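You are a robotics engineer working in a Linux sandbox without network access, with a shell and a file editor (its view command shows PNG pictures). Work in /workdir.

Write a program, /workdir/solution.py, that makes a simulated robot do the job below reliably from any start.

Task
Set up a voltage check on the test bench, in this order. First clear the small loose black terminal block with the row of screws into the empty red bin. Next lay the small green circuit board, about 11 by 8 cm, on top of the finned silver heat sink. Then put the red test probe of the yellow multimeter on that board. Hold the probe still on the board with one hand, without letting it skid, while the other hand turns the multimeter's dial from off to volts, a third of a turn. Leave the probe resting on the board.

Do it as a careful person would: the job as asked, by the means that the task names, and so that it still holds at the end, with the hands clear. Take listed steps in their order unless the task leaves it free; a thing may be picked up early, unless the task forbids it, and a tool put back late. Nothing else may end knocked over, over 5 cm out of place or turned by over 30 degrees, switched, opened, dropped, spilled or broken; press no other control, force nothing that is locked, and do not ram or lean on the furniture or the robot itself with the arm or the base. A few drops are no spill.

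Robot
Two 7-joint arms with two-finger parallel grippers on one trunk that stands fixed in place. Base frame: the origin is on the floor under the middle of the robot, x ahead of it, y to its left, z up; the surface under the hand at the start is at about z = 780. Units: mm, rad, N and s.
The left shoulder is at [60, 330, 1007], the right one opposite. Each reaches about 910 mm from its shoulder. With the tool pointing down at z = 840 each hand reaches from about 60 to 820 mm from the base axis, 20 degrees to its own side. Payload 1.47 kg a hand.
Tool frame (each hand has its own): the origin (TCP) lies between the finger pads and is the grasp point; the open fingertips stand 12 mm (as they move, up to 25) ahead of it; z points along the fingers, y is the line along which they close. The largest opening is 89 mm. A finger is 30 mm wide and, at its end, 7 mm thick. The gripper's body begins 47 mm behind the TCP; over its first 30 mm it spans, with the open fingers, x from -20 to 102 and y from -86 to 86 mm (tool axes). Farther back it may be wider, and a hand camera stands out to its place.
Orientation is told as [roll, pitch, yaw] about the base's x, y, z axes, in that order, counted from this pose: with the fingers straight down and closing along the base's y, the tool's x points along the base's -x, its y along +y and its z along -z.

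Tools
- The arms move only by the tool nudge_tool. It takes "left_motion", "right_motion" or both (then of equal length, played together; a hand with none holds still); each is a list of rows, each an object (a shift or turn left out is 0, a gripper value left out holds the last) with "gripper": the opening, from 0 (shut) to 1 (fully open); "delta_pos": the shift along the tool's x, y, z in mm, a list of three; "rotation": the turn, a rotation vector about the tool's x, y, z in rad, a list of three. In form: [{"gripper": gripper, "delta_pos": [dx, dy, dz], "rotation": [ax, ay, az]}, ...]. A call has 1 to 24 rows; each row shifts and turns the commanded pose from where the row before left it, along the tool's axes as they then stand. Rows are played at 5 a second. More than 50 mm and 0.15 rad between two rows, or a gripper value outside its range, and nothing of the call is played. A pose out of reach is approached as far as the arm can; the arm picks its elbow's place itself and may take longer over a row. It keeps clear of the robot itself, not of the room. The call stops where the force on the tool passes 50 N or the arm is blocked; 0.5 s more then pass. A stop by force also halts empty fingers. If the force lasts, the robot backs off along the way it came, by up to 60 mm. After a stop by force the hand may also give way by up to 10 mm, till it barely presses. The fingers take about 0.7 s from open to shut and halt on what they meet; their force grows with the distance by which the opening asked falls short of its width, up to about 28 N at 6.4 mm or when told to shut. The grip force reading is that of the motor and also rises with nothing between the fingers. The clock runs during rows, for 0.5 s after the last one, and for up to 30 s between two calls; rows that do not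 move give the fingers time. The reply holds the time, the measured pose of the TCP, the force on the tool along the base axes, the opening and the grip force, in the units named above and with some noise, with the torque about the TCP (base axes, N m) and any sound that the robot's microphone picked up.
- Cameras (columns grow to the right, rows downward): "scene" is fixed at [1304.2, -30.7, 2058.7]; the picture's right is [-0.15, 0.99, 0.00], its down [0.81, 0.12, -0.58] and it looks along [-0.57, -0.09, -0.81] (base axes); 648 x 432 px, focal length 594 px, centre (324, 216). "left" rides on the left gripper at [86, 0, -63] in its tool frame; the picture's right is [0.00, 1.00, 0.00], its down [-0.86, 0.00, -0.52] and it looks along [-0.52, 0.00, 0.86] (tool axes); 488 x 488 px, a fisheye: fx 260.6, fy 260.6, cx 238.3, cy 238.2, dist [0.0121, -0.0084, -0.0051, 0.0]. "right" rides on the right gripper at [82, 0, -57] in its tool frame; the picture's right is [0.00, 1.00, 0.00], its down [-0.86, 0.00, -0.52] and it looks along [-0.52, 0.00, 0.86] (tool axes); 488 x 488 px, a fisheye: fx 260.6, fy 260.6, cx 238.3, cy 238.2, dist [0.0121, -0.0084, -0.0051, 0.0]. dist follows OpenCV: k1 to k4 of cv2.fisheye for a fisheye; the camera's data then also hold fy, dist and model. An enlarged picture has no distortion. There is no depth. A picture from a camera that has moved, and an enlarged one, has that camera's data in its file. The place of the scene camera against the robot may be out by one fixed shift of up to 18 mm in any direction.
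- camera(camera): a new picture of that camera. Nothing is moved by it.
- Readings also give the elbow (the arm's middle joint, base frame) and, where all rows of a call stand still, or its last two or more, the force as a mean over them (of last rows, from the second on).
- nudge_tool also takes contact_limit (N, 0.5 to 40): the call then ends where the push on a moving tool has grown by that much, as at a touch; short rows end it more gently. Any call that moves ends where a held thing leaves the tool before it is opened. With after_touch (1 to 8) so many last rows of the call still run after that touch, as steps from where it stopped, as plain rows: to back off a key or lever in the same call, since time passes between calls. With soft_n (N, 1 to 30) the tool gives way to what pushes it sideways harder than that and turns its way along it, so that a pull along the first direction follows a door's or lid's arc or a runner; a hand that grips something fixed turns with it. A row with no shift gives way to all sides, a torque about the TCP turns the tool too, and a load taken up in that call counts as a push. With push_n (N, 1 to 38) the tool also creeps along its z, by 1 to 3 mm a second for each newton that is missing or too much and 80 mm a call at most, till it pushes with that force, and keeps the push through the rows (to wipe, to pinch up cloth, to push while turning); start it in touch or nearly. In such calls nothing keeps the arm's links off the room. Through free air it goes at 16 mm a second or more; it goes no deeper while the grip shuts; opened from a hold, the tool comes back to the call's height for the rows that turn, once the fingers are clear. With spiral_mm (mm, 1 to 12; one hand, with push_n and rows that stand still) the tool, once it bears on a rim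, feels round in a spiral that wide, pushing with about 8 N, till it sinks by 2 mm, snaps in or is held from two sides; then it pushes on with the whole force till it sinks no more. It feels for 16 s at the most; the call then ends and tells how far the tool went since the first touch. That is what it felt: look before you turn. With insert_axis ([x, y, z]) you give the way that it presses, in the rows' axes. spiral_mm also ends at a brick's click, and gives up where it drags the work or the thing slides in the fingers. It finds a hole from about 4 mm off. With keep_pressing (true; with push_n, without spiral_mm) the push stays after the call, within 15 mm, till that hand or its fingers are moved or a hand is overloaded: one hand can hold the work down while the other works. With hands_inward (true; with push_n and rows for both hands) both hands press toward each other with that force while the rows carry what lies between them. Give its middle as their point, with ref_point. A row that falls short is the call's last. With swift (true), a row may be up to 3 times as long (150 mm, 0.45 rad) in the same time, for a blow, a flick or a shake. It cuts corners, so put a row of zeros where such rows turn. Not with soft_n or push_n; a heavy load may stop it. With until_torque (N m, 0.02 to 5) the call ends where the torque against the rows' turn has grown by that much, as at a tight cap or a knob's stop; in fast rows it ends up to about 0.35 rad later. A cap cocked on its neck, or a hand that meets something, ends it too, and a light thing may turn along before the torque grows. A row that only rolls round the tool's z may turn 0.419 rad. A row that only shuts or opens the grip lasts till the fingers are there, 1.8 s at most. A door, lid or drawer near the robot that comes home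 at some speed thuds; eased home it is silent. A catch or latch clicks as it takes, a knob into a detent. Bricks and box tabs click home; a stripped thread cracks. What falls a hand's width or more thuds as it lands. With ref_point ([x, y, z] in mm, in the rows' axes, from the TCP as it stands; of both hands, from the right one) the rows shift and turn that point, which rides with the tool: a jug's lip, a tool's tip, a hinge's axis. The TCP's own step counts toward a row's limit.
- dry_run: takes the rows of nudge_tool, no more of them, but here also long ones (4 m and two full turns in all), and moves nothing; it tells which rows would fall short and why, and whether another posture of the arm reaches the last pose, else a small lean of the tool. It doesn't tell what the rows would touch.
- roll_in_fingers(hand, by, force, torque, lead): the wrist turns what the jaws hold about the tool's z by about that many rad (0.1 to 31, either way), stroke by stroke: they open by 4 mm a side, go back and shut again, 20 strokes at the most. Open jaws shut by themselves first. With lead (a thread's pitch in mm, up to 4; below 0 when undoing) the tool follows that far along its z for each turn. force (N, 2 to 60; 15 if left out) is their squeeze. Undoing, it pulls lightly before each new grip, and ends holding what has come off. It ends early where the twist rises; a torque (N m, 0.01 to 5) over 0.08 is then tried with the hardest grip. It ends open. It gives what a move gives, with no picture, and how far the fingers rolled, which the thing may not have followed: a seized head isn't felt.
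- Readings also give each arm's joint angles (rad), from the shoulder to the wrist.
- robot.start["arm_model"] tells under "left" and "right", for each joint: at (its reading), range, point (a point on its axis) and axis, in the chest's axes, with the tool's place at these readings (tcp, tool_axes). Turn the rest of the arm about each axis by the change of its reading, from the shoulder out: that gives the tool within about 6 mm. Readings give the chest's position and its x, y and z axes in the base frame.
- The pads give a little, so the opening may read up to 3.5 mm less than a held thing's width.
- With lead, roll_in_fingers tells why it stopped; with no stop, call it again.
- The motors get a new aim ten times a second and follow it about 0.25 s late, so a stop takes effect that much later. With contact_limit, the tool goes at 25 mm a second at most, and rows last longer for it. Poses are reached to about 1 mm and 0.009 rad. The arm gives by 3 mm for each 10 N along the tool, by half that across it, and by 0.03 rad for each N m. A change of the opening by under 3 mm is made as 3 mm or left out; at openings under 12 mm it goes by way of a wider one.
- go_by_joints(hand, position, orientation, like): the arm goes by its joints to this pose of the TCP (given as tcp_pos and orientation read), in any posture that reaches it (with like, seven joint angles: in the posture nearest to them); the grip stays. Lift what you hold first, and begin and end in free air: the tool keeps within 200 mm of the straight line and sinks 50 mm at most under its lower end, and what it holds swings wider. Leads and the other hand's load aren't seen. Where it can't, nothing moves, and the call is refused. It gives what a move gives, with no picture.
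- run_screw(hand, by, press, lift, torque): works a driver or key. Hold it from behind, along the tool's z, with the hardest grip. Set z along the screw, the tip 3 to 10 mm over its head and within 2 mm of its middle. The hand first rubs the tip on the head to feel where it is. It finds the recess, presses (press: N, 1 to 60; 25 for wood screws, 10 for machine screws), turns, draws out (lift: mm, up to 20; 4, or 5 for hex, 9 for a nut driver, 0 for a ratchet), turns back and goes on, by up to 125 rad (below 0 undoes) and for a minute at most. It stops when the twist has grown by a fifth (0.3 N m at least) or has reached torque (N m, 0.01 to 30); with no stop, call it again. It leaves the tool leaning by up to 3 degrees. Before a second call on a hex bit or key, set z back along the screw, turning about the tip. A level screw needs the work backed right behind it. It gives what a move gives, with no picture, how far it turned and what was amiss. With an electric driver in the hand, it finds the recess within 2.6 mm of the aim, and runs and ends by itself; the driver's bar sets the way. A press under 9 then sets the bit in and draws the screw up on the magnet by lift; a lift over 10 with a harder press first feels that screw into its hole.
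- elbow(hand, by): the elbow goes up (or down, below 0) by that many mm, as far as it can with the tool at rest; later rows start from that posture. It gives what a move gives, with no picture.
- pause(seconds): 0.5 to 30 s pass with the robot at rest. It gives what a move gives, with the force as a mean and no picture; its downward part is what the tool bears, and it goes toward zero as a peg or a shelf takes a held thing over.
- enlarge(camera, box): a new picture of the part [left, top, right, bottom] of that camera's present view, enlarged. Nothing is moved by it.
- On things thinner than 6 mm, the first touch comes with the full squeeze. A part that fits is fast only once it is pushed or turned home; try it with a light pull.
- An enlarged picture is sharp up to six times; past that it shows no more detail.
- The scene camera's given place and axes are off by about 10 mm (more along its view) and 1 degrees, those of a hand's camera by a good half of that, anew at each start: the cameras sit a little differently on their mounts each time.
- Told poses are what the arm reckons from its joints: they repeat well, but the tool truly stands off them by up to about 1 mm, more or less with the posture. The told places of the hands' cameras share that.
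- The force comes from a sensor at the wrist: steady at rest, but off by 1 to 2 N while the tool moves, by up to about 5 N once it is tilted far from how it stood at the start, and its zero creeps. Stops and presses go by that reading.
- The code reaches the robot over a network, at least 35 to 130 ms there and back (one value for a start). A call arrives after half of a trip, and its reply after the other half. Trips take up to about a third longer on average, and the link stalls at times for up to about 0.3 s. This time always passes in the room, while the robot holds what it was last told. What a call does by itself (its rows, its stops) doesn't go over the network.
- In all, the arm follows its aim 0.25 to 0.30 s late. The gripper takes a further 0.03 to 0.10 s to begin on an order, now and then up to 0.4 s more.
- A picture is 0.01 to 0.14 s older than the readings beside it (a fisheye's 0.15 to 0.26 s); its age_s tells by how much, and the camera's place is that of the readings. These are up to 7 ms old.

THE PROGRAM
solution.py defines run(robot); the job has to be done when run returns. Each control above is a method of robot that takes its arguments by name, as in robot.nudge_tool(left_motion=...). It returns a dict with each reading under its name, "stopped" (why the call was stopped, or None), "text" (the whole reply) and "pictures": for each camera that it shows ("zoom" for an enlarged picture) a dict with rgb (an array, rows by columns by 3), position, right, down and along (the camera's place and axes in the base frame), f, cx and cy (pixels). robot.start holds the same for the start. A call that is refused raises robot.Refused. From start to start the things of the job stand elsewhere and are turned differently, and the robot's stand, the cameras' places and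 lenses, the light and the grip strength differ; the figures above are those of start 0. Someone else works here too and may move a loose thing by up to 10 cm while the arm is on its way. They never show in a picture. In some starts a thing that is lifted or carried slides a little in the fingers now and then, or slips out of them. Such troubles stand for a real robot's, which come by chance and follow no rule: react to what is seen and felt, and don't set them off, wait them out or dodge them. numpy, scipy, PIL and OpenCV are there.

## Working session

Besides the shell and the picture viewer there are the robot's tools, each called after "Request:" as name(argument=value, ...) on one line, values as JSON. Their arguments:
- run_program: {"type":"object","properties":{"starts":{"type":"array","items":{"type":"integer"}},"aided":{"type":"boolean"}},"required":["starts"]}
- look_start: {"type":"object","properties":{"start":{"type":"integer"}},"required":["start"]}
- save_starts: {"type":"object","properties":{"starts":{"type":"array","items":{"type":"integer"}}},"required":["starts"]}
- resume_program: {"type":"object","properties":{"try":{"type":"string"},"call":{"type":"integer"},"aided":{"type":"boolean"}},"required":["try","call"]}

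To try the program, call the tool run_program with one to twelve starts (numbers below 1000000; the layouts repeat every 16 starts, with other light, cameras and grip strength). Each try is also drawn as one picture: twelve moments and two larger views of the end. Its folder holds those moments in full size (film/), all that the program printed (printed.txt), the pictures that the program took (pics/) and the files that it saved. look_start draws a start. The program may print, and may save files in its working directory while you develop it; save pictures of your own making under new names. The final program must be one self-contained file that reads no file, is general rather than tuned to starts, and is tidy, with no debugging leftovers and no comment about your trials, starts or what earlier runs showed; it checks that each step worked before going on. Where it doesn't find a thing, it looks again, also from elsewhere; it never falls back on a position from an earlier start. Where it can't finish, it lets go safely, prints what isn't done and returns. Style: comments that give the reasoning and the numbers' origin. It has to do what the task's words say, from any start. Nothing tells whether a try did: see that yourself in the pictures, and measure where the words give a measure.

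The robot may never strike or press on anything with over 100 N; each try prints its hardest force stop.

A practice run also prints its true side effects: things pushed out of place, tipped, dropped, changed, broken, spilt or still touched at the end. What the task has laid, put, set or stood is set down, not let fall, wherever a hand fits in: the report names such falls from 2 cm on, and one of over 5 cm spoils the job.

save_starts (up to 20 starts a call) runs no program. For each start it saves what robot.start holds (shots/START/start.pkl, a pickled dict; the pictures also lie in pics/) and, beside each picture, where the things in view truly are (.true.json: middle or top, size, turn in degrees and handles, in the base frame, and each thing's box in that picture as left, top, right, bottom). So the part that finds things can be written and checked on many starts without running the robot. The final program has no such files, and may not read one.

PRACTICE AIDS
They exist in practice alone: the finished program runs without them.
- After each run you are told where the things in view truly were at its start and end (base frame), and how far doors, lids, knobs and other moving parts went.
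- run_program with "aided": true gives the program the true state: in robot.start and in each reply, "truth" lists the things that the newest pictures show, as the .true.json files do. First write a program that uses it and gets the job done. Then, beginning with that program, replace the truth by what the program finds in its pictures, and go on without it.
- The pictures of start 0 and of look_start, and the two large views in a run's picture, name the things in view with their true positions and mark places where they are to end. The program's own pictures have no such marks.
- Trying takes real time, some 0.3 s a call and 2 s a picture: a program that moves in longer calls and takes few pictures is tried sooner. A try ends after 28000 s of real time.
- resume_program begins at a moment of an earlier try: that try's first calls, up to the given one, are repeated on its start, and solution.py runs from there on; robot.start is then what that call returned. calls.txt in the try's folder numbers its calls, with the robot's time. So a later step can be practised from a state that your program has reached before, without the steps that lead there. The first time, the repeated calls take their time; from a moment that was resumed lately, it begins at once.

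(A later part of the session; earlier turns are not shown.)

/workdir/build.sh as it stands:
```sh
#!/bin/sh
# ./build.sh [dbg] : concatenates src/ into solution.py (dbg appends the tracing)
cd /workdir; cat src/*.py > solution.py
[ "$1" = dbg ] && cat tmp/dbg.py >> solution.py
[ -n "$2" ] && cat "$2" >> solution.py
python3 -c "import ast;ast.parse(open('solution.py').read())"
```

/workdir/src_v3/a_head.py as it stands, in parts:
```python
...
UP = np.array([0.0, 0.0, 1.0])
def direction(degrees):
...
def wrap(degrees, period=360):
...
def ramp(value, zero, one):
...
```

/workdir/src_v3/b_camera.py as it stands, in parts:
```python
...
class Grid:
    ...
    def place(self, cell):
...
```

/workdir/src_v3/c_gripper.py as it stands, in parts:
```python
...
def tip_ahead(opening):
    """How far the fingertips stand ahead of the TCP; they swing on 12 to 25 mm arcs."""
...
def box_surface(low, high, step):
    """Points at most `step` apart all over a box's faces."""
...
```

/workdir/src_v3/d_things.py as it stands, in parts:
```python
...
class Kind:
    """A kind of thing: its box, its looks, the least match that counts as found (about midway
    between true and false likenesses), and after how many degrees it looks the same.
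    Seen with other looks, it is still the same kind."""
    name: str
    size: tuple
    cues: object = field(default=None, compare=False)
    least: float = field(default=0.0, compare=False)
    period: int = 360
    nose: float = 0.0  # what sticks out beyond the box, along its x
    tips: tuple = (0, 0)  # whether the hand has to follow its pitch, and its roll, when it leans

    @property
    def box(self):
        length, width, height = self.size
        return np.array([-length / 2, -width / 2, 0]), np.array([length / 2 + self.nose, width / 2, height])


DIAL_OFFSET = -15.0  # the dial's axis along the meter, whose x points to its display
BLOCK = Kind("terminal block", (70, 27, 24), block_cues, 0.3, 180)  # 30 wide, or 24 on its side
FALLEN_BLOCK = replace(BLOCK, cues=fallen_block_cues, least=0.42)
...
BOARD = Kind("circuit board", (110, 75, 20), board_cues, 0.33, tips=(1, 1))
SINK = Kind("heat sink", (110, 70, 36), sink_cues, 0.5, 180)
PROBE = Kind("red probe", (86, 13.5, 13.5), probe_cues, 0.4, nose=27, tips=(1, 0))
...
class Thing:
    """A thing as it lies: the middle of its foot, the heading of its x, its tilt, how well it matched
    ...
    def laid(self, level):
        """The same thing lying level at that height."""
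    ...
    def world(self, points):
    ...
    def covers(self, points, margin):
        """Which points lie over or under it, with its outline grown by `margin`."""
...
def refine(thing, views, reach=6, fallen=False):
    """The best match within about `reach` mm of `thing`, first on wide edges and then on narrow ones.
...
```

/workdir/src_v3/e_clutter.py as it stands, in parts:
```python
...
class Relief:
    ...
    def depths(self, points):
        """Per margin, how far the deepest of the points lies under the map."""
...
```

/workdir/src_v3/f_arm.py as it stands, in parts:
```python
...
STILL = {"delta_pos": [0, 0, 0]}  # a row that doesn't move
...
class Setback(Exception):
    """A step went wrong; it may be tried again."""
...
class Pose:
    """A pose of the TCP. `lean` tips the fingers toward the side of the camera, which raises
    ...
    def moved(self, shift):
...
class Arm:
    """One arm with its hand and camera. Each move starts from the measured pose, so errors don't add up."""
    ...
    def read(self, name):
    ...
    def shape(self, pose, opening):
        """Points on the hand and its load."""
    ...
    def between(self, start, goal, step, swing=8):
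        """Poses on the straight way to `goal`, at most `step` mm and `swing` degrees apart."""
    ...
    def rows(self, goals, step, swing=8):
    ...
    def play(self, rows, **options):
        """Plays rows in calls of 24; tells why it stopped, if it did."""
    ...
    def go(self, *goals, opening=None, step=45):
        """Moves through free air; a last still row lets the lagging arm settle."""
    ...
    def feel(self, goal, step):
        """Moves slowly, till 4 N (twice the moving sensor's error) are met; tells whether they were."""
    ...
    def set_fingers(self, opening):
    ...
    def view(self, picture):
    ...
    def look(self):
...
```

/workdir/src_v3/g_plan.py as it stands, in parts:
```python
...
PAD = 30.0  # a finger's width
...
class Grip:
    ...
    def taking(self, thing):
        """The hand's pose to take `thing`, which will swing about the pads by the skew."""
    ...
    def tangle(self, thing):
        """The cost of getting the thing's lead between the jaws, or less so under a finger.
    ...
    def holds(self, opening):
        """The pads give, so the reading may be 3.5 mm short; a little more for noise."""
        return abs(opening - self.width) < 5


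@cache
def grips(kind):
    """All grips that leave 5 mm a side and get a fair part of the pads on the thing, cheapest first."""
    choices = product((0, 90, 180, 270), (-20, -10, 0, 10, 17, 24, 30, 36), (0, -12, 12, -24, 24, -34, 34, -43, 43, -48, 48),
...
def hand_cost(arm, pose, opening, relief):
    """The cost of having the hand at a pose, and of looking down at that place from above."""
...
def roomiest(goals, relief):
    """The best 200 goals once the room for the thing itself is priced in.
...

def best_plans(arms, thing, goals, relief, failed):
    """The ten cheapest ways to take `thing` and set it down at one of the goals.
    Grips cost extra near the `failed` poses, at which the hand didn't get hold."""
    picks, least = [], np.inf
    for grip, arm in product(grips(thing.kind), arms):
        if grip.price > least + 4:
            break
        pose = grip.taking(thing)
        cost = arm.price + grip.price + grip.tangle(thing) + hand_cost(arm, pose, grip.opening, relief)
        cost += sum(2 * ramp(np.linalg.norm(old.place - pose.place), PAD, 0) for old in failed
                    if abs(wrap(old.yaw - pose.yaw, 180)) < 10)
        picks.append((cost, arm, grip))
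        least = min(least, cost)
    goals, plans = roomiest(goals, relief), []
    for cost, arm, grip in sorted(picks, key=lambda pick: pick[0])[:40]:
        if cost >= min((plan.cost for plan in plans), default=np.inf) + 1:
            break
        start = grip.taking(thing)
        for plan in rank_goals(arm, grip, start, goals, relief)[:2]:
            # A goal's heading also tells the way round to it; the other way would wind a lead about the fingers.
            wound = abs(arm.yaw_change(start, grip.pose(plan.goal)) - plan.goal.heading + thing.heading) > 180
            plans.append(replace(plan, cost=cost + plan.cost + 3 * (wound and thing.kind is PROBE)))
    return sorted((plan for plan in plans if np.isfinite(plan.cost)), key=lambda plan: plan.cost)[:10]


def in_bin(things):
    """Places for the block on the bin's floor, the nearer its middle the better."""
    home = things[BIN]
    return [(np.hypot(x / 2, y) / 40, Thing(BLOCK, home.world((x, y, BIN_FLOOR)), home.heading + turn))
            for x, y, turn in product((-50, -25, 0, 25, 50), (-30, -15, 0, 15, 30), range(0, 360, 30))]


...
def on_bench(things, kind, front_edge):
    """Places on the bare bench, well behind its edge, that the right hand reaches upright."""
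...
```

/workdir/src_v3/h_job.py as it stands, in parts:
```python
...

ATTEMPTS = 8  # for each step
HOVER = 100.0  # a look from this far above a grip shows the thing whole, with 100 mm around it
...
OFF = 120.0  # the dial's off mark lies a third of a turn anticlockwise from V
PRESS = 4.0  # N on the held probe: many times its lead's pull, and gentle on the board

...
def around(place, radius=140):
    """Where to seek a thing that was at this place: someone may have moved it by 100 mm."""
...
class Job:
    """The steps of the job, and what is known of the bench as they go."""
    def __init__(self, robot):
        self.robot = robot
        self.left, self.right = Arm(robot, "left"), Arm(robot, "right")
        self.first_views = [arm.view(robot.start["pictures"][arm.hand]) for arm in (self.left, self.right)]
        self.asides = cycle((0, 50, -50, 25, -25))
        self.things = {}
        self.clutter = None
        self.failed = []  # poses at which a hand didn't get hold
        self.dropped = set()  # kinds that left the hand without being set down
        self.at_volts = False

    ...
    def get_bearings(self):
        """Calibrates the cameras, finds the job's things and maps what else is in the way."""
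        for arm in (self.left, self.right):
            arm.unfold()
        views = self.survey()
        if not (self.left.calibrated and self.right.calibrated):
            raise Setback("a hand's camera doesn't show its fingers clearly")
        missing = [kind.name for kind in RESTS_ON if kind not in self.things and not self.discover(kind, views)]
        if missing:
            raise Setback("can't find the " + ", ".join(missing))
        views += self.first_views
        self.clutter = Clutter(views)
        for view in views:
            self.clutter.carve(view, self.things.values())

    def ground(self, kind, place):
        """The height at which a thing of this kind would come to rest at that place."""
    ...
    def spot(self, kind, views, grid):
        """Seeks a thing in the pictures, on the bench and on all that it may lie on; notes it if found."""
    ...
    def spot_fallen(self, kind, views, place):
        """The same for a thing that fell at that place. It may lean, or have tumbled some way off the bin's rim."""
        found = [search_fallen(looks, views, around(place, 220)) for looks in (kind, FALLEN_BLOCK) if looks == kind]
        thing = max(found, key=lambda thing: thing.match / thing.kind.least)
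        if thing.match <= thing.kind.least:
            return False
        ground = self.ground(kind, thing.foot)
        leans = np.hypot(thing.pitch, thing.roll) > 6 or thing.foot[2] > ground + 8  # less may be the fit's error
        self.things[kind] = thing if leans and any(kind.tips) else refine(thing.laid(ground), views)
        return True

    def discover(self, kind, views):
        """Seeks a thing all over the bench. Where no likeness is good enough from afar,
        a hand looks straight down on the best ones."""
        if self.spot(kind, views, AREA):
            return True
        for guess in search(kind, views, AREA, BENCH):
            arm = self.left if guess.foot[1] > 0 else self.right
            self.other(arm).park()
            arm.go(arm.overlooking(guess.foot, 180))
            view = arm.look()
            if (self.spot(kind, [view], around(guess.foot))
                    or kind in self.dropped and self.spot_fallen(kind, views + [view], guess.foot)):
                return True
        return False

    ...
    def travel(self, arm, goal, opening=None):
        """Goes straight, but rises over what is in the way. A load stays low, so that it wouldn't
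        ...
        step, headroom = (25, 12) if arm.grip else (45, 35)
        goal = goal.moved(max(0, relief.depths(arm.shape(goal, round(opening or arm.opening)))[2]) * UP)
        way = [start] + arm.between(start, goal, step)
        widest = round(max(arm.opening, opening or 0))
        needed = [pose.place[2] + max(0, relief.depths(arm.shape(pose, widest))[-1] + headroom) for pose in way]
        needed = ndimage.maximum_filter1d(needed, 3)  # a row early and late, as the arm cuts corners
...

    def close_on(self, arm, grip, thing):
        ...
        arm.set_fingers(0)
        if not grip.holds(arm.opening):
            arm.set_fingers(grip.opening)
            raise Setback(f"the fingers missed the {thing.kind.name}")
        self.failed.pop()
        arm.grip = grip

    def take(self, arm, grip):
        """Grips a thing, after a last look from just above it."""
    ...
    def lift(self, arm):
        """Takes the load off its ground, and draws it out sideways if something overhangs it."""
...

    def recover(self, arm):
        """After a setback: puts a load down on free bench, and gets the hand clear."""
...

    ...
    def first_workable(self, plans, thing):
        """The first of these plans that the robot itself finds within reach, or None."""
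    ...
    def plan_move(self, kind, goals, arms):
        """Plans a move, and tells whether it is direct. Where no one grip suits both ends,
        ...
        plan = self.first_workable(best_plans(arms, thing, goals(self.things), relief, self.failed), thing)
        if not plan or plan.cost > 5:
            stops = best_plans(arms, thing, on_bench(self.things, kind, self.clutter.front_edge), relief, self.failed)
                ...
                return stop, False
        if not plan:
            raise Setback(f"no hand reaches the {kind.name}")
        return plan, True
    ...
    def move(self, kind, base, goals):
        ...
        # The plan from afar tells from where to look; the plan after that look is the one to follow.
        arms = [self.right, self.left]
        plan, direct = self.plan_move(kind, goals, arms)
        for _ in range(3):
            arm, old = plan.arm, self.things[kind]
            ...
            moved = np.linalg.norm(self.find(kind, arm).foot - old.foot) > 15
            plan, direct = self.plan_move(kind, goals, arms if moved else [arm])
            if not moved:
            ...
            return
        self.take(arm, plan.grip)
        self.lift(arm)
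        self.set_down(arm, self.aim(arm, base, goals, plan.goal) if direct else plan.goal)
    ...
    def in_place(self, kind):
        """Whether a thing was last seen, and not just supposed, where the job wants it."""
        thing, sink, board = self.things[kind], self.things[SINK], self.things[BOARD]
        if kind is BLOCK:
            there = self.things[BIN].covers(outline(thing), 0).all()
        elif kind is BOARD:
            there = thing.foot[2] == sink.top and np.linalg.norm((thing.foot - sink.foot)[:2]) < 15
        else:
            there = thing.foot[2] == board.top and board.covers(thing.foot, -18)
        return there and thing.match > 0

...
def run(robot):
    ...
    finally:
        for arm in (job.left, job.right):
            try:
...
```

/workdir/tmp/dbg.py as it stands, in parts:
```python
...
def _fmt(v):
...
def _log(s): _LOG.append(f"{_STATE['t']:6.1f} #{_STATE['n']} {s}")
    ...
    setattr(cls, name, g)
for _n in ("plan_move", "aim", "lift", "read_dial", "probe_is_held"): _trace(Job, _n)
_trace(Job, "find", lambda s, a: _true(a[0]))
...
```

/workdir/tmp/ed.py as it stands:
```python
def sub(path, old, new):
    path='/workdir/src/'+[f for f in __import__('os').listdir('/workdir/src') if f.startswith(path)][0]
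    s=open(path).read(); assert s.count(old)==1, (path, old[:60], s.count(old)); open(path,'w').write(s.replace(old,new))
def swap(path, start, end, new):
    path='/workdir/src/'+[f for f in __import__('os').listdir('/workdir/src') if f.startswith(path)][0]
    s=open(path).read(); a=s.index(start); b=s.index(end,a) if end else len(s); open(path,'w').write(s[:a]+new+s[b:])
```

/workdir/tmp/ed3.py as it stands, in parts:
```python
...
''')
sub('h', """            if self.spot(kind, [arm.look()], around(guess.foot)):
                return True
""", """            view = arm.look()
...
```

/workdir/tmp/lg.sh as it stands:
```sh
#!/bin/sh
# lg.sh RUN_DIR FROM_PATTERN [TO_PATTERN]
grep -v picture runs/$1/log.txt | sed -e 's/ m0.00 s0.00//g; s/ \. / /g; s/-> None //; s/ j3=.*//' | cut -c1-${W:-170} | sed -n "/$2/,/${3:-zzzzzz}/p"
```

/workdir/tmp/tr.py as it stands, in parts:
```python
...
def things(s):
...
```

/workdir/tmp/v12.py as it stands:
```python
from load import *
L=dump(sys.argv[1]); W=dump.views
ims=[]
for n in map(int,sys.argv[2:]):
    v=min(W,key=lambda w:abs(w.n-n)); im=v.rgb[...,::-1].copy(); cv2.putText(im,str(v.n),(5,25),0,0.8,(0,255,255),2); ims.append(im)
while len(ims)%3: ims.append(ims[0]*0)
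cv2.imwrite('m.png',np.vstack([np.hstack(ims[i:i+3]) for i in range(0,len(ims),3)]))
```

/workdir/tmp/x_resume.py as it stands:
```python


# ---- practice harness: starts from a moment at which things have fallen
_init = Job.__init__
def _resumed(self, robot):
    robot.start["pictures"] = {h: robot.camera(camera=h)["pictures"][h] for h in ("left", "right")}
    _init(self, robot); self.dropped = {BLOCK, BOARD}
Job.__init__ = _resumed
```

```bash
cd /workdir; W=170 tmp/lg.sh 019_start121 'plan_move \[board' 'plan_move \[probe' | tail -28; cd tmp; python3 v12.py 019_start121 140 150 154 160 166 169
```

```text
 189.0 #102 plan_move [board [right left]] -> [P(1.1 right G(t0 l0 s0 k0 o87) board(442,-67,816,-78)) True] 
 217.8 #114 fallen board(504,-42,804,-40 p15 r-19 m0.80 s1.00) TRUE [509, -40, 812] -39 cpu 6
 217.8 #114 find [board right] -> board(504,-42,804,-40 p15 r-19 m0.80 s1.00) TRUE [509, -40, 812] -39
 217.8 #115 plan_move [board [right]] -> [P(1.2 right G(t0 l0 s-12 k0 o89) board(442,-67,816,-78)) True] 
 231.9 #118 confirm [board right] -> True board(504,-42,804,-39 p15 r-19 m0.74 s1.00)
 236.0 #120 feel [(504,-32,825.9,-39,15,-19) 4] -> False right at (504,-32,826.1,-39,15,-19) o88.7 F[ 0.3 -0.2  0.5]
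 237.6 #121 set_fingers [0] right at (504,-32,826.2,-39,15,-19) o75.3 F[ 0.4 -0.1  0.6]
 238.8 #122 lift [right] 
 242.1 #123 DROP at board(501,-67,836,-112 p-0 r0)
 243.4 #124 set_fingers [88.8] right at (506,-56,857.3,-112,0) o88.7 F[0.2 0.3 0.8]
 244.6 #125 set_fingers [88.8] right at (506,-56,857.3,-112,0) o88.7 F[0.1 0.3 0.5]
 246.9 #128 plan_move [board [right left]] -> [P(17.1 right G(t0 l-20 s-48 k0 o87) board(442,-67,816,-78)) True] 
 266.7 #139 fallen board(529,-71,780,-90 p2 r-3 m0.84 s1.00) TRUE [530, -71, 790] -90 cpu 6
 266.7 #139 find [board right] -> board(529,-71,780,-90 m0.82 s1.00) TRUE [530, -71, 790] -90
 266.7 #140 plan_move [board [right left]] -> [P(7.4 right G(t0 l0 s-48 k0 o89) board(442,-67,816,-78)) True] 
 295.0 #151 fallen board(529,-71,779,-90 p1 r-3 m0.86 s1.00) TRUE [530, -71, 790] -90 cpu 5
 295.0 #151 find [board right] -> board(530,-71,780,-90 m0.83 s1.00) TRUE [530, -71, 790] -90
 295.0 #152 plan_move [board [right]] -> [P(7.4 right G(t0 l0 s-48 k0 o89) board(442,-67,816,-78)) True] 
 306.1 #154 confirm [board right] -> True board(530,-70,780,-90 m0.76 s1.00)
 310.2 #156 feel [(530,-22,801.1,-90,-0) 4] -> False right at (530,-22,800.3,-90,0) o88.7 F[0.2 0.3 0.2]
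 316.3 #157 set_fingers [0] right at (530,-22,800.7,-90,0) o77.2 F[0.1 0.4 0.5]
 317.4 #158 lift [right] 
 320.3 #160 confirm [sink right] -> True sink(441,-66,780,102 m0.58 s0.71)
 320.3 #160 aim [right sink board(442,-67,816,-78)] -> board(441,-66,816,-78) 
 325.7 #162 feel [(431,-19,829.1,-78,-0) 2] -> True right at (431,-18,842.8,-78,0) o75.6 F[-0.9 -0.2  1.6]
 327.1 #163 set_fingers [88.8] right at (430,-20,842.6,-78,0) o88.7 F[-0.1  0.2  0.3]
 329.6 #166 find [board right] -> board(441,-66,816,-78 m0.79 s1.00) TRUE [441, -66, 826] -78
 329.6 #167 plan_move [probe [right left]] -> [P(3.1 right G(t180 l0 s-48 k15 o44) probe(438,-59,836,-71)) True] 
```

View /workdir/tmp/m.png

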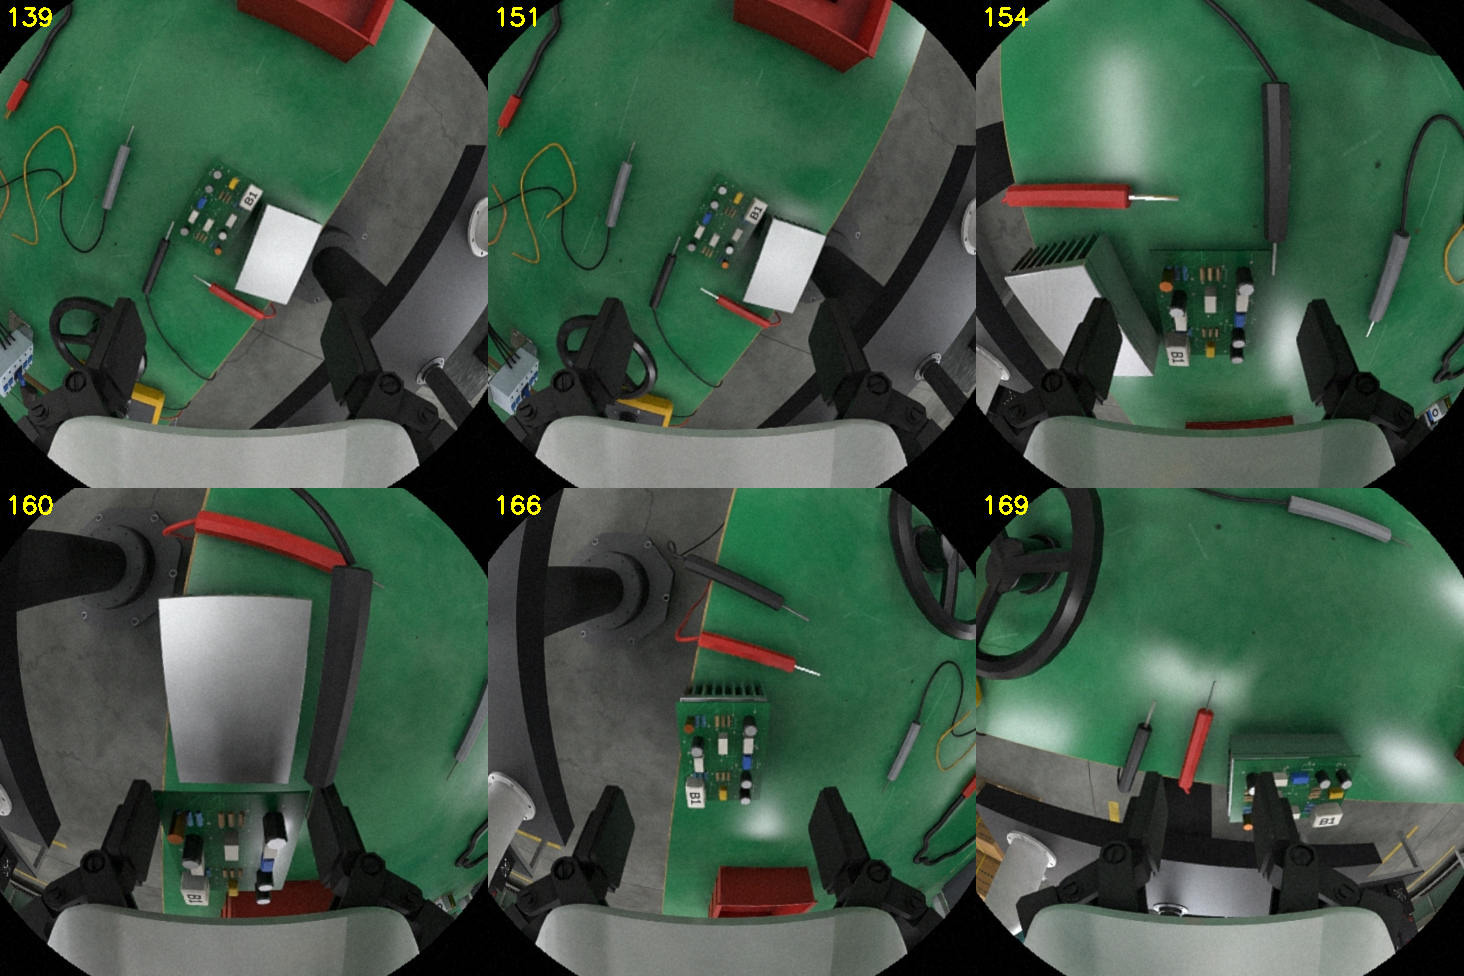

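```bash
cd /workdir; grep -h "set_fingers \[0\]" runs/01[3-9]*/log.txt | sed -e 's/.* o\([0-9.]*\) F.*/\1/' | sort -n | uniq -c | awk '{printf "%s×%s ", $2, $1}'; echo; for k in block board probe; do echo $k; grep -h "plan_move \[$k" runs/01[56]*/log.txt | sed -e 's/.*P(\([0-9.]*\) .*\(True\|False\).*/\1\2/' | sort -n | tail -12 | tr '\n' ' '; echo; done; W=150 tmp/lg.sh 019_start126 'DROP at board' | head -24; cat runs/019_start126/calls.txt | sed -n '1,3p'
```

```text
12.7×1 12.8×7 12.9×8 13.0×1 13.1×3 13.2×24 13.3×20 13.5×1 13.6×6 13.7×4 13.9×1 14.1×1 23.9×1 24.0×2 29.9×6 30.0×17 30.1×4 37.4×3 37.5×2 37.6×11 37.7×4 37.9×1 39.1×4 39.2×4 39.4×1 69.8×1 69.9×7 70.0×6 70.3×3 74.7×2 74.8×8 74.9×16 75.1×18 75.2×13 75.3×4 75.6×2 75.9×1 77.2×1 77.5×1 
block
1.9True 1.9True 1.9True 1.9True 1.9True 1.9True 1.9True 1.9True 2.0True 2.0True 2.0True 2.2True 
board
1.6True 1.8True 2.4True 2.4True 2.4True 2.4True 2.5True 2.5True 2.5True 2.5True 2.9True 2.9True 
probe
1.3True 1.3True 2.0True 2.1True 2.6True 3.0True 3.0True 3.2True 4.5True 4.9True 7.3True 9.2True 
 235.2 #116 DROP at board(453,-173,836,-78 p-0 r-0)
 236.6 #117 set_fingers [88.8] right at (453,-173,856.9,102,0) o88.9 F[ 0.2 -0.2  1.1]
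 237.8 #118 set_fingers [88.8] right at (453,-173,856.9,102,0) o88.9 F[-0.1 -0.4  0.8]
 240.1 #121 plan_move [board [right left]] -> [P(2.8 right G(t180 l17 s-48 k0 o89) board(392,-145,816,-82)) True] 
 258.6 #132 fallen board(473,-152,778,-81 p2 r-4 m0.86 s1.00) TRUE [475, -152, 790] -80 cpu 6
 258.6 #132 find [board right] -> board(474,-152,780,-80 m0.82 s1.00) TRUE [475, -152, 790] -80
 258.6 #133 plan_move [board [right left]] -> [P(13.0 right G(t0 l-20 s48 k0 o89) board(392,-145,816,-82)) True] 
 288.6 #145 fallen board(474,-152,779,-80 p1 r-1 m0.93 s1.00) TRUE [475, -152, 790] -80 cpu 7
 288.6 #145 find [board right] -> board(474,-152,780,-80 m0.92 s1.00) TRUE [475, -152, 790] -80
 288.6 #146 plan_move [board [right]] -> [P(13.0 right G(t0 l-20 s48 k0 o89) board(392,-145,816,-82)) True] 
 302.4 #149 confirm [board right] -> True board(474,-152,780,-80 m0.87 s1.00)
 306.4 #151 feel [(483,-200,805.2,-80,-20) 4] -> True right at (483,-200,816.8,-80,-20) o88.9 F[-0.4 -0.7  1.1]
 307.7 #153 plan_move [board [right left]] -> [P(9.7 right G(t0 l10 s48 k0 o87) board(392,-145,816,-82)) True] 
 326.5 #164 fallen board(475,-152,779,-81 p1 r1 m0.91 s1.00) TRUE [475, -152, 790] -80 cpu 5
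 326.5 #164 find [board right] -> board(474,-152,780,-81 m0.91 s1.00) TRUE [475, -152, 790] -80
 326.5 #165 plan_move [board [right]] -> [P(15.0 right G(t0 l-20 s48 k0 o89) board(392,-145,816,-82)) True] 
 338.5 #168 confirm [board right] -> True board(474,-151,780,-80 m0.85 s1.00)
 342.8 #170 feel [(483,-200,805.2,-80,-20) 4] -> True right at (484,-200,809.5,-79,-20) o88.9 F[ 0.3 -0.7  0.8]
 345.1 #172 set_fingers [0] right at (484,-210,814.9,-80,-20) o74.9 F[-0.1 -0.3  0.6]
 346.3 #173 lift [right] 
 348.6 #174 DROP at board(453,-143,837,-56 p0 r0)
 350.0 #175 set_fingers [88.8] right at (486,-193,871.0,-56,-20) o88.9 F[-0.1 -0.5  0.8]
 351.1 #176 set_fingers [88.8] right at (486,-193,871.0,-56,-20) o88.9 F[ 0.1 -0.5  0.6]
 353.5 #179 plan_move [board [right left]] -> [P(4.4 right G(t0 l0 s48 k0 o89) board(392,-145,816,-82)) True] 
1 1.9 s go_by_joints
2 4.3 s go_by_joints
3 6.5 s nudge_tool
```

```bash
cd /workdir; grep -l "o77.5\|o75.9" runs/01*/log.txt; grep -B3 -A3 "set_fingers \[0\].*o77.5\|set_fingers \[0\].*o75.9" runs/01*/log.txt | grep -v picture | cut -c1-200; grep -H "plan_move \[probe.*P([79]\.\|plan_move \[probe.*P(4\.[59]" runs/01[56]*/log.txt | cut -c1-200; W=150 tmp/lg.sh 019_start126 '353.5' | head -24
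```

```text
runs/018_start114/log.txt
runs/019_start124/log.txt
runs/018_start114/log.txt- 593.5 #99 confirm [board left] -> True board(611,-25,800,-75 p-1 r-32 m0.89 s1.00)
runs/018_start114/log.txt- 597.6 #101 feel [(613,3,820.6,108,11,17) 4] -> False left at (613,3,819.8,108,11,17) o88.8 F[ 0.4  0.4 -1.8] j3=0.2
runs/018_start114/log.txt: 599.0 #102 set_fingers [0] -> None left at (613,4,821.6,108,11,17) o77.5 F[ 0.9 -0.3  0.9] j3=0.2
runs/018_start114/log.txt- 600.2 #103 lift [left] -> None 
runs/018_start114/log.txt- 602.5 #105 confirm [sink left] -> True sink(551,-99,780,90 m0.33 s0.36)
--
runs/019_start124/log.txt- 280.3 #142 confirm [board right] -> True board(510,-158,807,39 p15 r-2 m0.76 s1.00)
runs/019_start124/log.txt- 284.6 #144 feel [(514,-154,826.9,-141,-15,2) 4] -> False right at (513,-154,826.0,-141,-15,2) o88.9 F[0.2 0.1 0. ] j3=1.0
runs/019_start124/log.txt: 286.1 #145 set_fingers [0] -> None right at (513,-154,826.1,-141,-15,2) o75.9 F[ 0.2  0.2 -0.1] j3=1.0
runs/019_start124/log.txt- 287.3 #146 lift [right] -> None 
runs/019_start124/log.txt- 290.1 #147 DROP at board(464,-170,836,-13 p0 r0 m0.00 s0.00)
runs/019_start124/log.txt- 291.6 #148 set_fingers [88.8] -> None right at (464,-170,857.3,167,-0) o88.9 F[ 0.4  0.2 -0.1] j3=1.3
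runs/015_start80/log.txt: 146.9 #81 plan_move [probe . [right]] -> [P(4.5 right G(t180 l0 s-48 k0 o26) probe(500,-206,836,-56 m0.00 s0.00)) True] 
runs/016_start104/log.txt: 192.8 #100 plan_move [probe . [right left]] -> [P(7.3 left G(t180 l0 s34 k-30 o55) probe(418,-180,836,-70 m0.00 s0.00)) True] 
runs/016_start104/log.txt: 196.3 #103 plan_move [probe . [left]] -> [P(9.2 left G(t0 l0 s34 k-30 o55) probe(414,-187,836,5 m0.00 s0.00)) True] 
runs/016_start96/log.txt: 115.3 #61 plan_move [probe . [right]] -> [P(4.9 right G(t180 l0 s-48 k0 o26) probe(501,-204,836,-56 m0.00 s0.00)) True] 
 353.5 #179 plan_move [board [right left]] -> [P(4.4 right G(t0 l0 s48 k0 o89) board(392,-145,816,-82)) True] 
 372.0 #190 fallen board(476,-139,778,-86 p0 r-0 m0.92 s1.00) TRUE [476, -139, 790] -86 cpu 5
 372.0 #190 find [board right] -> board(475,-139,780,-86 m0.91 s1.00) TRUE [476, -139, 790] -86
 372.0 #191 plan_move [board [right left]] -> [P(16.6 right G(t0 l-10 s-48 k0 o87) board(392,-145,816,-82)) True] 
 400.2 #202 fallen board(475,-138,780,-86 p2 r-2 m0.84 s1.00) TRUE [476, -139, 790] -86 cpu 5
 400.2 #202 find [board right] -> board(476,-138,780,-86 m0.82 s1.00) TRUE [476, -139, 790] -86
 400.2 #203 plan_move [board [right]] -> [P(16.6 right G(t0 l-10 s-48 k0 o87) board(392,-145,816,-82)) True] 
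 412.9 #205 confirm [board right] -> True board(476,-138,780,-85 m0.68 s1.00)
 416.4 #207 feel [(471,-87,803.4,-85,-10) 4] -> True right at (471,-87,820.7,-85,-10) o88.9 F[-0.1 -1.2  1.6]
 417.6 #209 plan_move [board [right left]] -> [P(17.0 right G(t0 l0 s0 k0 o89) board(392,-145,816,-82)) True] 
 437.2 #220 fallen board(475,-138,779,-86 p2 r-2 m0.90 s1.00) TRUE [476, -139, 790] -86 cpu 5
 437.2 #220 find [board right] -> board(476,-138,780,-86 m0.89 s1.00) TRUE [476, -139, 790] -86
 437.2 #221 plan_move [board [right]] -> [P(17.0 right G(t0 l0 s0 k0 o89) board(392,-145,816,-82)) True] 
 449.7 #223 confirm [board right] -> True board(476,-138,780,-85 m0.82 s1.00)
 452.8 #225 feel [(476,-138,801.1,-85,-0) 4] -> True right at (476,-138,828.2,-86,0) o88.9 F[ 0.  -0.8  1.3]
 453.9 #227 plan_move [board [right left]] -> [P(18.0 right G(t0 l0 s34 k0 o89) board(392,-145,816,-82)) True] 
 473.4 #238 fallen board(475,-139,778,-86 p0 r-1 m0.92 s1.00) TRUE [476, -139, 790] -86 cpu 5
 473.4 #238 find [board right] -> board(475,-138,780,-86 m0.91 s1.00) TRUE [476, -139, 790] -86
 473.4 #239 plan_move [board [right]] -> [P(18.0 right G(t0 l0 s24 k0 o89) board(392,-145,816,-82)) True] 
 486.3 #241 confirm [board right] -> True board(476,-138,780,-86 m0.91 s1.00)
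 489.3 #243 feel [(478,-162,801.1,-86,-0) 4] -> True right at (478,-162,828.4,-85,-0) o88.9 F[ 0.2 -0.8  1.3]
 490.5 #245 plan_move [board [right left]] -> [P(18.0 right G(t180 l24 s34 k0 o89) board(392,-145,816,-82)) True] 
 515.4 #257 fallen board(475,-139,779,-86 p0 r-2 m0.88 s1.00) TRUE [476, -139, 790] -86 cpu 5
 515.4 #257 find [board right] -> board(476,-139,780,-86 m0.87 s1.00) TRUE [476, -139, 790] -86
```

```bash
cd /workdir; cat > tmp/e50.py <<'E'
from ed import *
# pinch check
sub('d','''    tips: tuple = (0, 0)  # whether the hand has to follow its pitch, and its roll, when it leans
''','''    tips: tuple = (0, 0)  # whether the hand has to follow its pitch, and its roll, when it leans
    leeway: float = 1.5  # how much wider than its box the jaws may find it
''')
sub('d','''BLOCK = Kind("terminal block", (70, 27, 24), block_cues, 0.3, 180)  # 30 wide, or 24 on its side''',
 '''BLOCK = Kind("terminal block", (70, 27, 24), block_cues, 0.3, 180, leeway=4.5)  # 30 wide, or 24 on its side''')
sub('g','''        return abs(opening - self.width) < 5
''','''        return abs(opening - self.width) < 5

    def holds_alone(self, opening):
        """A reading over the width means that something else is pinched too. Slack adds 1 mm for each 6 degrees."""
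        return self.holds(opening) and opening < self.width + self.kind.leeway + self.slack / 6
''')
sub('h','''        if not grip.holds(arm.opening):
            arm.set_fingers(grip.opening)
            raise Setback(f"the fingers missed the {thing.kind.name}")''','''        if not grip.holds_alone(arm.opening):
            arm.set_fingers(grip.opening)
            raise Setback(f"the fingers missed the {thing.kind.name}, or got something else with it")''')
# picks factored out, drag
swap('g','def best_plans(','        if cost >= min((plan.cost','''def best_picks(arms, thing, relief, failed=()):
    """Cost, arm and grip of the 40 cheapest ways to take `thing`.
    Grips cost extra near the `failed` poses, at which the hand didn't get hold."""
    picks, least = [], np.inf
    for grip, arm in product(grips(thing.kind), arms):
        if grip.price > least + 4:
            break
        pose = grip.taking(thing)
        cost = arm.price + grip.price + grip.tangle(thing) + hand_cost(arm, pose, grip.opening, relief)
        cost += sum(2 * ramp(np.linalg.norm(old.place - pose.place), PAD, 0) for old in failed
                    if abs(wrap(old.yaw - pose.yaw, 180)) < 10)
        picks.append((cost, arm, grip))
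        least = min(least, cost)
    return sorted(picks, key=lambda pick: pick[0])[:40]


def best_plans(arms, thing, goals, relief, failed):
    """The ten cheapest ways to take `thing` and set it down at one of the goals."""
    goals, plans = roomiest(goals, relief), []
    for cost, arm, grip in best_picks(arms, thing, relief, failed):
''')
sub('g','''def in_bin(things):''','''def best_drag(arm, thing, relief, front_edge):
    """Cost, first pose and shift for drawing a thing by its top, with shut fingers, to where they have
    room beside it. It may graze what it touches now. The probe would roll, so it goes lengthwise only."""
    low, high = thing.kind.box
    core = thing.world(box_surface(low + (4, 4, 8), high - (4, 4, 0), 8))
    poses = [Pose(thing.world((x, 0, high[2])) + tip_ahead(0) * UP, thing.heading + turn)
             for x, turn in product((0, -25, 25), range(0, 360, 90))]
    start = min(poses, key=lambda pose: hand_cost(arm, pose, 0, relief))

    def cost(shift):
        end = replace(thing, foot=thing.foot + shift)
        if end.foot[0] < front_edge + 50 or any(relief.depths(core + t * shift)[0] > 0 for t in np.linspace(0.2, 1, 9)):
            return np.inf
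        room = min(grip.price + hand_cost(arm, grip.pose(end), grip.opening, relief) for grip in grips(thing.kind)[:12])
        brushing = max(hand_cost(arm, start.moved(t * shift), 0, relief) for t in np.linspace(0, 1, 5))
        return room + brushing + np.linalg.norm(shift) / 50

    turns = range(0, 360, 180 if thing.kind is PROBE else 15)
    shift = min((way * direction(thing.heading + turn) for way in range(20, 121, 20) for turn in turns), key=cost)
    return cost(shift), start, shift


def in_bin(things):''')
sub('h','''        goal = goal.moved(max(0, relief.depths(arm.shape(goal, round(opening or arm.opening)))[2]) * UP)
        way = [start] + arm.between(start, goal, step)
        widest = round(max(arm.opening, opening or 0))
''','''        last = round(arm.opening if opening is None else opening)
        goal = goal.moved(max(0, relief.depths(arm.shape(goal, last))[2]) * UP)
        way = [start] + arm.between(start, goal, step)
        widest = max(round(arm.opening), last)
''')
sub('h','''    def recover(self, arm):''','''    def drag_clear(self, arm, kind):
        """Draws a thing out of a place where the fingers have no room for it; tells whether there was need and a way."""
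        thing, relief = self.things[kind], self.relief(but=kind)
        tightness = best_picks([arm], thing, relief, self.failed)[0][0]
        if tightness < 6:  # less is within the margins of the map
            return False
        cost, start, shift = best_drag(arm, thing, relief, self.clutter.front_edge)
        if cost > tightness - 1:
            return False
        self.travel(arm, start.moved(25 * UP), 0)
        if not arm.feel(start.moved(-8 * UP), 2) or arm.pose.place[2] > start.place[2] + 12:
            raise Setback(f"the top of the {kind.name} isn't felt where it should be")
        arm.play([STILL] * 4 + arm.rows([arm.pose.moved(shift)], 6) + [STILL], push_n=DRAG)
        self.things[kind] = replace(thing, foot=thing.foot + shift)
        arm.go(arm.pose.moved(HOVER * UP))
        return True

    def recover(self, arm):''')
sub('h','''PRESS = 4.0 ''','''DRAG = 6.0  # N on a thing's top; the pads grip it better than the bench does
PRESS = 4.0 ''')
sub('h','''        self.take(arm, plan.grip)
        self.lift(arm)''','''        if self.drag_clear(arm, kind):
            return
        self.take(arm, plan.grip)
        self.lift(arm)''')
swap('h','''        if not plan or plan.cost > 5:''','''        if not plan:
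            raise Setback(f"no hand''','''        bar = plan.cost - 2 if plan else np.inf  # both halves of the way have to be clearly better
        if bar > 3:
            stops = best_plans(arms, thing, on_bench(self.things, kind, self.clutter.front_edge), relief, self.failed)
            stop = self.first_workable([stop for stop in stops if stop.cost < bar], thing)
            if stop and any(onward.cost < bar for onward in
                            best_plans(self.arms, stop.goal, goals({**self.things, kind: stop.goal}), relief, ())):
                return stop, False
''')
sub('h','''        self.left, self.right = Arm(robot, "left"), Arm(robot, "right")
        self.first_views = [arm.view(robot.start["pictures"][arm.hand]) for arm in (self.left, self.right)]''',
'''        self.arms = self.left, self.right = Arm(robot, "left"), Arm(robot, "right")
        self.first_views = [arm.view(robot.start["pictures"][arm.hand]) for arm in self.arms]''')
s=open('/workdir/src/h_job.py').read()
s=s.replace('for arm in (self.left, self.right)','for arm in self.arms').replace('for arm in (job.left, job.right)','for arm in job.arms')
open('/workdir/src/h_job.py','w').write(s)
sub('h','''        arms = [self.right, self.left]
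        plan, direct = self.plan_move(kind, goals, arms)
''','''        plan, direct = self.plan_move(kind, goals, self.arms)
''')
sub('h','goals, arms if moved else [arm])','goals, self.arms if moved else [arm])')
sub('h','''        elif kind is BOARD:
            there = thing.foot[2] == sink.top and np.linalg.norm((thing.foot - sink.foot)[:2]) < 15
''','''        elif kind is BOARD:
            # Once the probe is on it, a board that still lies on the sink is left alone.
            laden = probe.foot[2] >= board.top and board.covers(probe.foot, 0)
            there = thing.foot[2] == sink.top and (laden or np.linalg.norm((thing.foot - sink.foot)[:2]) < 15)
''')
sub('h','''thing, sink, board = self.things[kind], self.things[SINK], self.things[BOARD]''','''thing, sink, board, probe = (self.things[key] for key in (kind, SINK, BOARD, PROBE))''')
sub('h','''        views += self.first_views
''','''        views, self.first_views = views + self.first_views, []
''')
sub('h','''                for arm in self.arms:
                    self.recover(arm)
''','''                for arm in self.arms:
                    self.recover(arm)
                if tries[name] % 4 == 0:  # other things may have been shifted, which the map doesn't follow
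                    self.clutter = None
''')
sub('h','ATTEMPTS = 8 ','ATTEMPTS = 12 ')
E
cd tmp && python3 e50.py && cd .. && sed -i 's/for _n in ("plan_move", "aim", "lift",/for _n in ("plan_move", "drag_clear", "aim", "lift",/' tmp/dbg.py && ./build.sh dbg tmp/x_resume.py && cat >> tmp/dbg.py <<'E'
_best_drag = best_drag
def best_drag(*a):
    t0 = _time.process_time(); r = _best_drag(*a); _log(f"best_drag {_fmt(r)} {r[2].round()} cpu {_time.process_time() - t0:.1f}"); return r
E
./build.sh dbg tmp/x_resume.py; sed -n '176,180p' runs/019_start126/calls.txt
```

```text
176 351.1 s nudge_tool
177 352.5 s nudge_tool
178 353.5 s nudge_tool
179 353.9 s dry_run
180 355.8 s nudge_tool
```

Request:
resume_program(try="019_start126", call=178, aided=true)

```text
start 126: the program ran to its end; ended at 689 s after 148 calls; force stops 0; side effects: none; picture: runs/020_start126/film.png
truly, at the start (base frame, mm): terminal block middle [487.0, -185.0, 792.0], turned 70.0 degrees; red reject bin top [479.0, -384.0, 784.0], turned 150.0 degrees; control board middle [632.0, -175.0, 790.0], turned 0.0 degrees; heat sink middle [392.0, -144.0, 798.0], turned 8.0 degrees; test probe middle [379.0, 17.0, 787.0], turned -121.0 degrees; multimeter dial middle [463.0, 320.0, 833.0], turned to 0.0 degrees (shut 0.0, open 240.0); parts bin middle [479.0, -384.0, 817.0], turned 150.0 degrees; load bank handwheel middle [540.0, 183.0, 828.0], turned to 0.0 degrees (shut 0.0, open 180.0); scope probe middle [618.0, -56.0, 787.0], turned -82.0 degrees; test probe middle [514.0, 24.0, 787.0], turned -85.0 degrees; multimeter middle [478.0, 324.0, 800.0], turned -78.0 degrees
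truly, at the end (base frame, mm): terminal block middle [479.0, -383.0, 799.0], turned 60.0 degrees; red reject bin top [479.0, -384.0, 784.0], turned 150.0 degrees; control board middle [476.0, -139.0, 790.0], turned -86.0 degrees; heat sink middle [391.0, -142.0, 798.0], turned 9.0 degrees; test probe middle [379.0, 17.0, 787.0], turned -121.0 degrees; multimeter dial middle [463.0, 320.0, 833.0], turned to 0.0 degrees (shut 0.0, open 240.0); multimeter middle [478.0, 324.0, 800.0], turned -78.0 degrees; bench breaker lever middle [650.0, 346.0, 877.0], turned to 60.0 degrees (shut 0.0, open 60.0); parts bin middle [479.0, -384.0, 817.0], turned 150.0 degrees; load bank handwheel middle [540.0, 183.0, 828.0], turned to 0.0 degrees (shut 0.0, open 180.0); probe lead middle [367.0, 219.0, 693.0]; test probe middle [514.0, 24.0, 787.0], turned -85.0 degrees; bit case middle [680.0, 605.0, 794.0], turned -85.0 degrees
truly, parts that move: multimeter dial turns from 0 (shut) to 240 (open) degrees: 0 at the start, 0 to 0 on the way, 0 at the end; load bank handwheel turns from 0 (shut) to 180 (open) degrees: 0 at the start, 0 to 0 on the way, 0 at the end; bench breaker lever turns from 0 (shut) to 60 (open) degrees: 60 at the start, 60 to 60 on the way, 60 at the end; circuit breaker lever turns from 0 (shut) to 50 (open) degrees: -0 at the start, -0 to -0 on the way, -0 at the end
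Setback: no hand reaches the terminal block
Setback: no hand reaches the terminal block
Setback: no hand reaches the terminal block
Setback: no hand reaches the terminal block
Setback: no hand reaches the terminal block
Setback: no hand reaches the terminal block
Setback: no hand reaches the terminal block
Setback: no hand reaches the terminal block
Setback: no hand reaches the terminal block
Setback: no hand reaches the terminal block
Setback: no hand reaches the terminal block
Setback: no hand reaches the terminal block
Stopped: 12 tries didn't put the terminal block into the bin
Not done: put the terminal block into the bin; lay the board on the heat sink; leave the red probe on the board; turn the dial to volts while the probe is held
t=689 calls=148 pics=57 cpu=89
```

```bash
cd /workdir; W=220 tmp/lg.sh 020_start126 'get_bear' | head -20
```

```text
 408.9 #28 get_bearings [] block(681,549,780,93 m0.08 s1.00) board(476,-139,780,-86 m0.64 s1.00) probe(386,28,780,-121 m0.71 s1.00) bin(481,-386,780,60 m0.64 s1.00) sink(391,-142,780,99 m0.70 s1.00) multimeter(478,323,78
 408.9 #30 plan_move [block [left right]] -> [P(14.8 left G(t90 l17 s12 k0 o82) block(554,-80,780,120)) False] 
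 446.2 #41 fallen block(701,584,856,96 m0.32 s1.00) TRUE [479, -383, 799] 60 cpu 3
 446.2 #41 fallen block*(805,533,841,1 m0.26 s1.00) TRUE [479, -383, 799] 60 cpu 2
 446.2 #41 find [block left] -> block(693,584,780,95 m0.24 s1.00) TRUE [479, -383, 799] 60
 446.2 #43 plan_move [block [left right]] -> [P(5.4 left G(t90 l17 s12 k0 o89) block(554,-80,780,120)) False] 
 473.4 #54 fallen block(688,627,781,98 m0.25 s1.00) TRUE [479, -383, 799] 60 cpu 3
 473.4 #54 fallen block*(840,542,828,1 m0.29 s1.00) TRUE [479, -383, 799] 60 cpu 2
 504.9 #67 unfold [] left
 527.3 #78 fallen block(691,586,780,95 m0.26 s1.00) TRUE [479, -383, 799] 60 cpu 4
 527.3 #78 fallen block*(1031,408,836,159 m0.33 s0.83) TRUE [479, -383, 799] 60 cpu 3
 543.8 #81 fallen block(653,-903,836,94 m0.30 s1.00) TRUE [479, -383, 799] 60 cpu 4
 543.8 #81 fallen block*(830,-986,781,10 m0.33 s0.39) TRUE [479, -383, 799] 60 cpu 3
 560.2 #84 fallen block(1011,528,798,-2 m0.24 s0.85) TRUE [479, -383, 799] 60 cpu 4
 560.2 #84 fallen block*(991,527,828,-2 m0.50 s0.78) TRUE [479, -383, 799] 60 cpu 3
 560.2 #84 find [block left] -> block*(999,527,780,-1 m0.14 s1.00) TRUE [479, -383, 799] 60
 560.2 #84 plan_move [block [left right]] !! no hand reaches the terminal block
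 560.2 #84 plan_move [block [left right]] !! no hand reaches the terminal block
 560.2 #84 plan_move [block [left right]] !! no hand reaches the terminal block
 560.2 #84 plan_move [block [left right]] !! no hand reaches the terminal block
```

```bash
cd /workdir; cat > tmp/e51.py <<'E'
from ed import *
swap('h','''        if thing.match <= thing.kind.least:
            return False
        ground''','''    def discover''','''        ground = self.ground(kind, thing.foot)
        leans = np.hypot(thing.pitch, thing.roll) > 6 or thing.foot[2] > ground + 8  # less may be the fit's error
        if not (leans and any(kind.tips)):
            thing = refine(thing.laid(ground), views)
        if thing.match > thing.kind.least:
            self.things[kind] = thing
        return thing.match > thing.kind.least

''')
sub('h','''            view = arm.look()
            if (self.spot(kind, [view], around(guess.foot))
                    or kind in self.dropped and self.spot_fallen(kind, views + [view], guess.foot)):
                return True''','''            if self.spot(kind, [arm.look()], around(guess.foot)):
                return True''')
sub('h','''        if not plan:
            raise Setback(f"no hand''','''        if not plan:
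            del self.things[kind]  # it may be a mere likeness, so it is sought anew
            self.clutter = None
            raise Setback(f"no hand''')
E
cd tmp && python3 e51.py && cd .. && cat > tmp/x_resume.py <<'E'


# ---- practice harness: starts from a moment at which the block is in the bin and the board has fallen
_init = Job.__init__
def _resumed(self, robot):
    robot.start["pictures"] = {h: robot.camera(camera=h)["pictures"][h] for h in ("left", "right")}
    _init(self, robot); self.dropped = {BOARD}
    t = [t for t in robot.start.get("truth") or [] if t["name"] == "terminal block"]
    self.things[BLOCK] = Thing(BLOCK, np.array([900., -800, 784]), 0, match=1)
Job.__init__ = _resumed
_in_place = Job.in_place
Job.in_place = lambda self, kind: kind is BLOCK or _in_place(self, kind)
E
./build.sh dbg tmp/x_resume.py; sed -n '/def spot_fallen/,/def confirm/p' src/h_job.py
```

```text
    def spot_fallen(self, kind, views, place):
        """The same for a thing that fell at that place. It may lean, or have tumbled some way off the bin's rim."""
        found = [search_fallen(looks, views, around(place, 220)) for looks in (kind, FALLEN_BLOCK) if looks == kind]
        thing = max(found, key=lambda thing: thing.match / thing.kind.least)
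        ground = self.ground(kind, thing.foot)
        leans = np.hypot(thing.pitch, thing.roll) > 6 or thing.foot[2] > ground + 8  # less may be the fit's error
        if not (leans and any(kind.tips)):
            thing = refine(thing.laid(ground), views)
        if thing.match > thing.kind.least:
            self.things[kind] = thing
        return thing.match > thing.kind.least

    def discover(self, kind, views):
        """Seeks a thing all over the bench. Where no likeness is good enough from afar,
        a hand looks straight down on the best ones."""
        if self.spot(kind, views, AREA):
            return True
        for guess in search(kind, views, AREA, BENCH):
            arm = self.left if guess.foot[1] > 0 else self.right
            self.other(arm).park()
            arm.go(arm.overlooking(guess.foot, 180))
            if self.spot(kind, [arm.look()], around(guess.foot)):
                return True
        return False

    def find(self, kind, arm):
        """Finds a thing anew: from where the hand is, then from higher up and from several sides,
        then all over the bench. One picture doesn't tell how a fallen thing lies."""
        last, views = self.things[kind].foot, []
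        for twist in (None, arm.twist(arm.pose), 180, 90, 270):
            if twist is not None:
                self.travel(arm, arm.overlooking(last, twist))
            views.append(arm.look())
            if kind not in self.dropped and self.spot(kind, views[-1:], around(last)):
                break
        else:
            if not self.spot_fallen(kind, views, last):
                if arm.grip or self.other(arm).grip or not self.discover(kind, self.survey()):
                    raise Setback(f"can't find the {kind.name}")
                return self.things[kind]
        self.clutter.carve(views[-1], self.lying())
        if kind is PROBE:
            self.things[kind] = replace(self.things[kind], lead=lead_near(self.things[kind], views[-1], self.things[BIN]))
        return self.things[kind]

    def confirm(self, kind, arm):
```

Request:
resume_program(try="019_start126", call=178, aided=true)

```text
start 126: the program ran to its end; ended at 582 s after 117 calls; force stops 0; side effects: none; picture: runs/021_start126/film.png
truly, at the start (base frame, mm): terminal block middle [487.0, -185.0, 792.0], turned 70.0 degrees; red reject bin top [479.0, -384.0, 784.0], turned 150.0 degrees; control board middle [632.0, -175.0, 790.0], turned 0.0 degrees; heat sink middle [392.0, -144.0, 798.0], turned 8.0 degrees; test probe middle [379.0, 17.0, 787.0], turned -121.0 degrees; multimeter dial middle [463.0, 320.0, 833.0], turned to 0.0 degrees (shut 0.0, open 240.0); parts bin middle [479.0, -384.0, 817.0], turned 150.0 degrees; load bank handwheel middle [540.0, 183.0, 828.0], turned to 0.0 degrees (shut 0.0, open 180.0); scope probe middle [618.0, -56.0, 787.0], turned -82.0 degrees; test probe middle [514.0, 24.0, 787.0], turned -85.0 degrees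; multimeter middle [478.0, 324.0, 800.0], turned -78.0 degrees
truly, at the end (base frame, mm): terminal block middle [479.0, -383.0, 799.0], turned 60.0 degrees; red reject bin top [479.0, -384.0, 784.0], turned 150.0 degrees; control board middle [393.0, -144.0, 826.0], turned -81.0 degrees; heat sink middle [391.0, -142.0, 798.0], turned 9.0 degrees; test probe middle [394.0, -149.0, 843.0], turned -75.0 degrees; multimeter dial middle [463.0, 320.0, 833.0], turned to 119.0 degrees (shut 0.0, open 240.0); multimeter middle [477.0, 323.0, 800.0], turned -79.0 degrees; bench breaker lever middle [650.0, 346.0, 877.0], turned to 60.0 degrees (shut 0.0, open 60.0); parts bin middle [479.0, -384.0, 817.0], turned 150.0 degrees; load bank handwheel middle [540.0, 183.0, 828.0], turned to 0.0 degrees (shut 0.0, open 180.0); probe lead middle [367.0, 218.0, 693.0]; test probe middle [514.0, 24.0, 787.0], turned -85.0 degrees
truly, parts that move: multimeter dial turns from 0 (shut) to 240 (open) degrees: 0 at the start, 0 to 119.1 on the way, 119 at the end; load bank handwheel turns from 0 (shut) to 180 (open) degrees: 0 at the start, 0 to 0 on the way, 0 at the end; bench breaker lever turns from 0 (shut) to 60 (open) degrees: 60 at the start, 60 to 60 on the way, 60 at the end
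Done.
t=582 calls=117 pics=35 cpu=46
```

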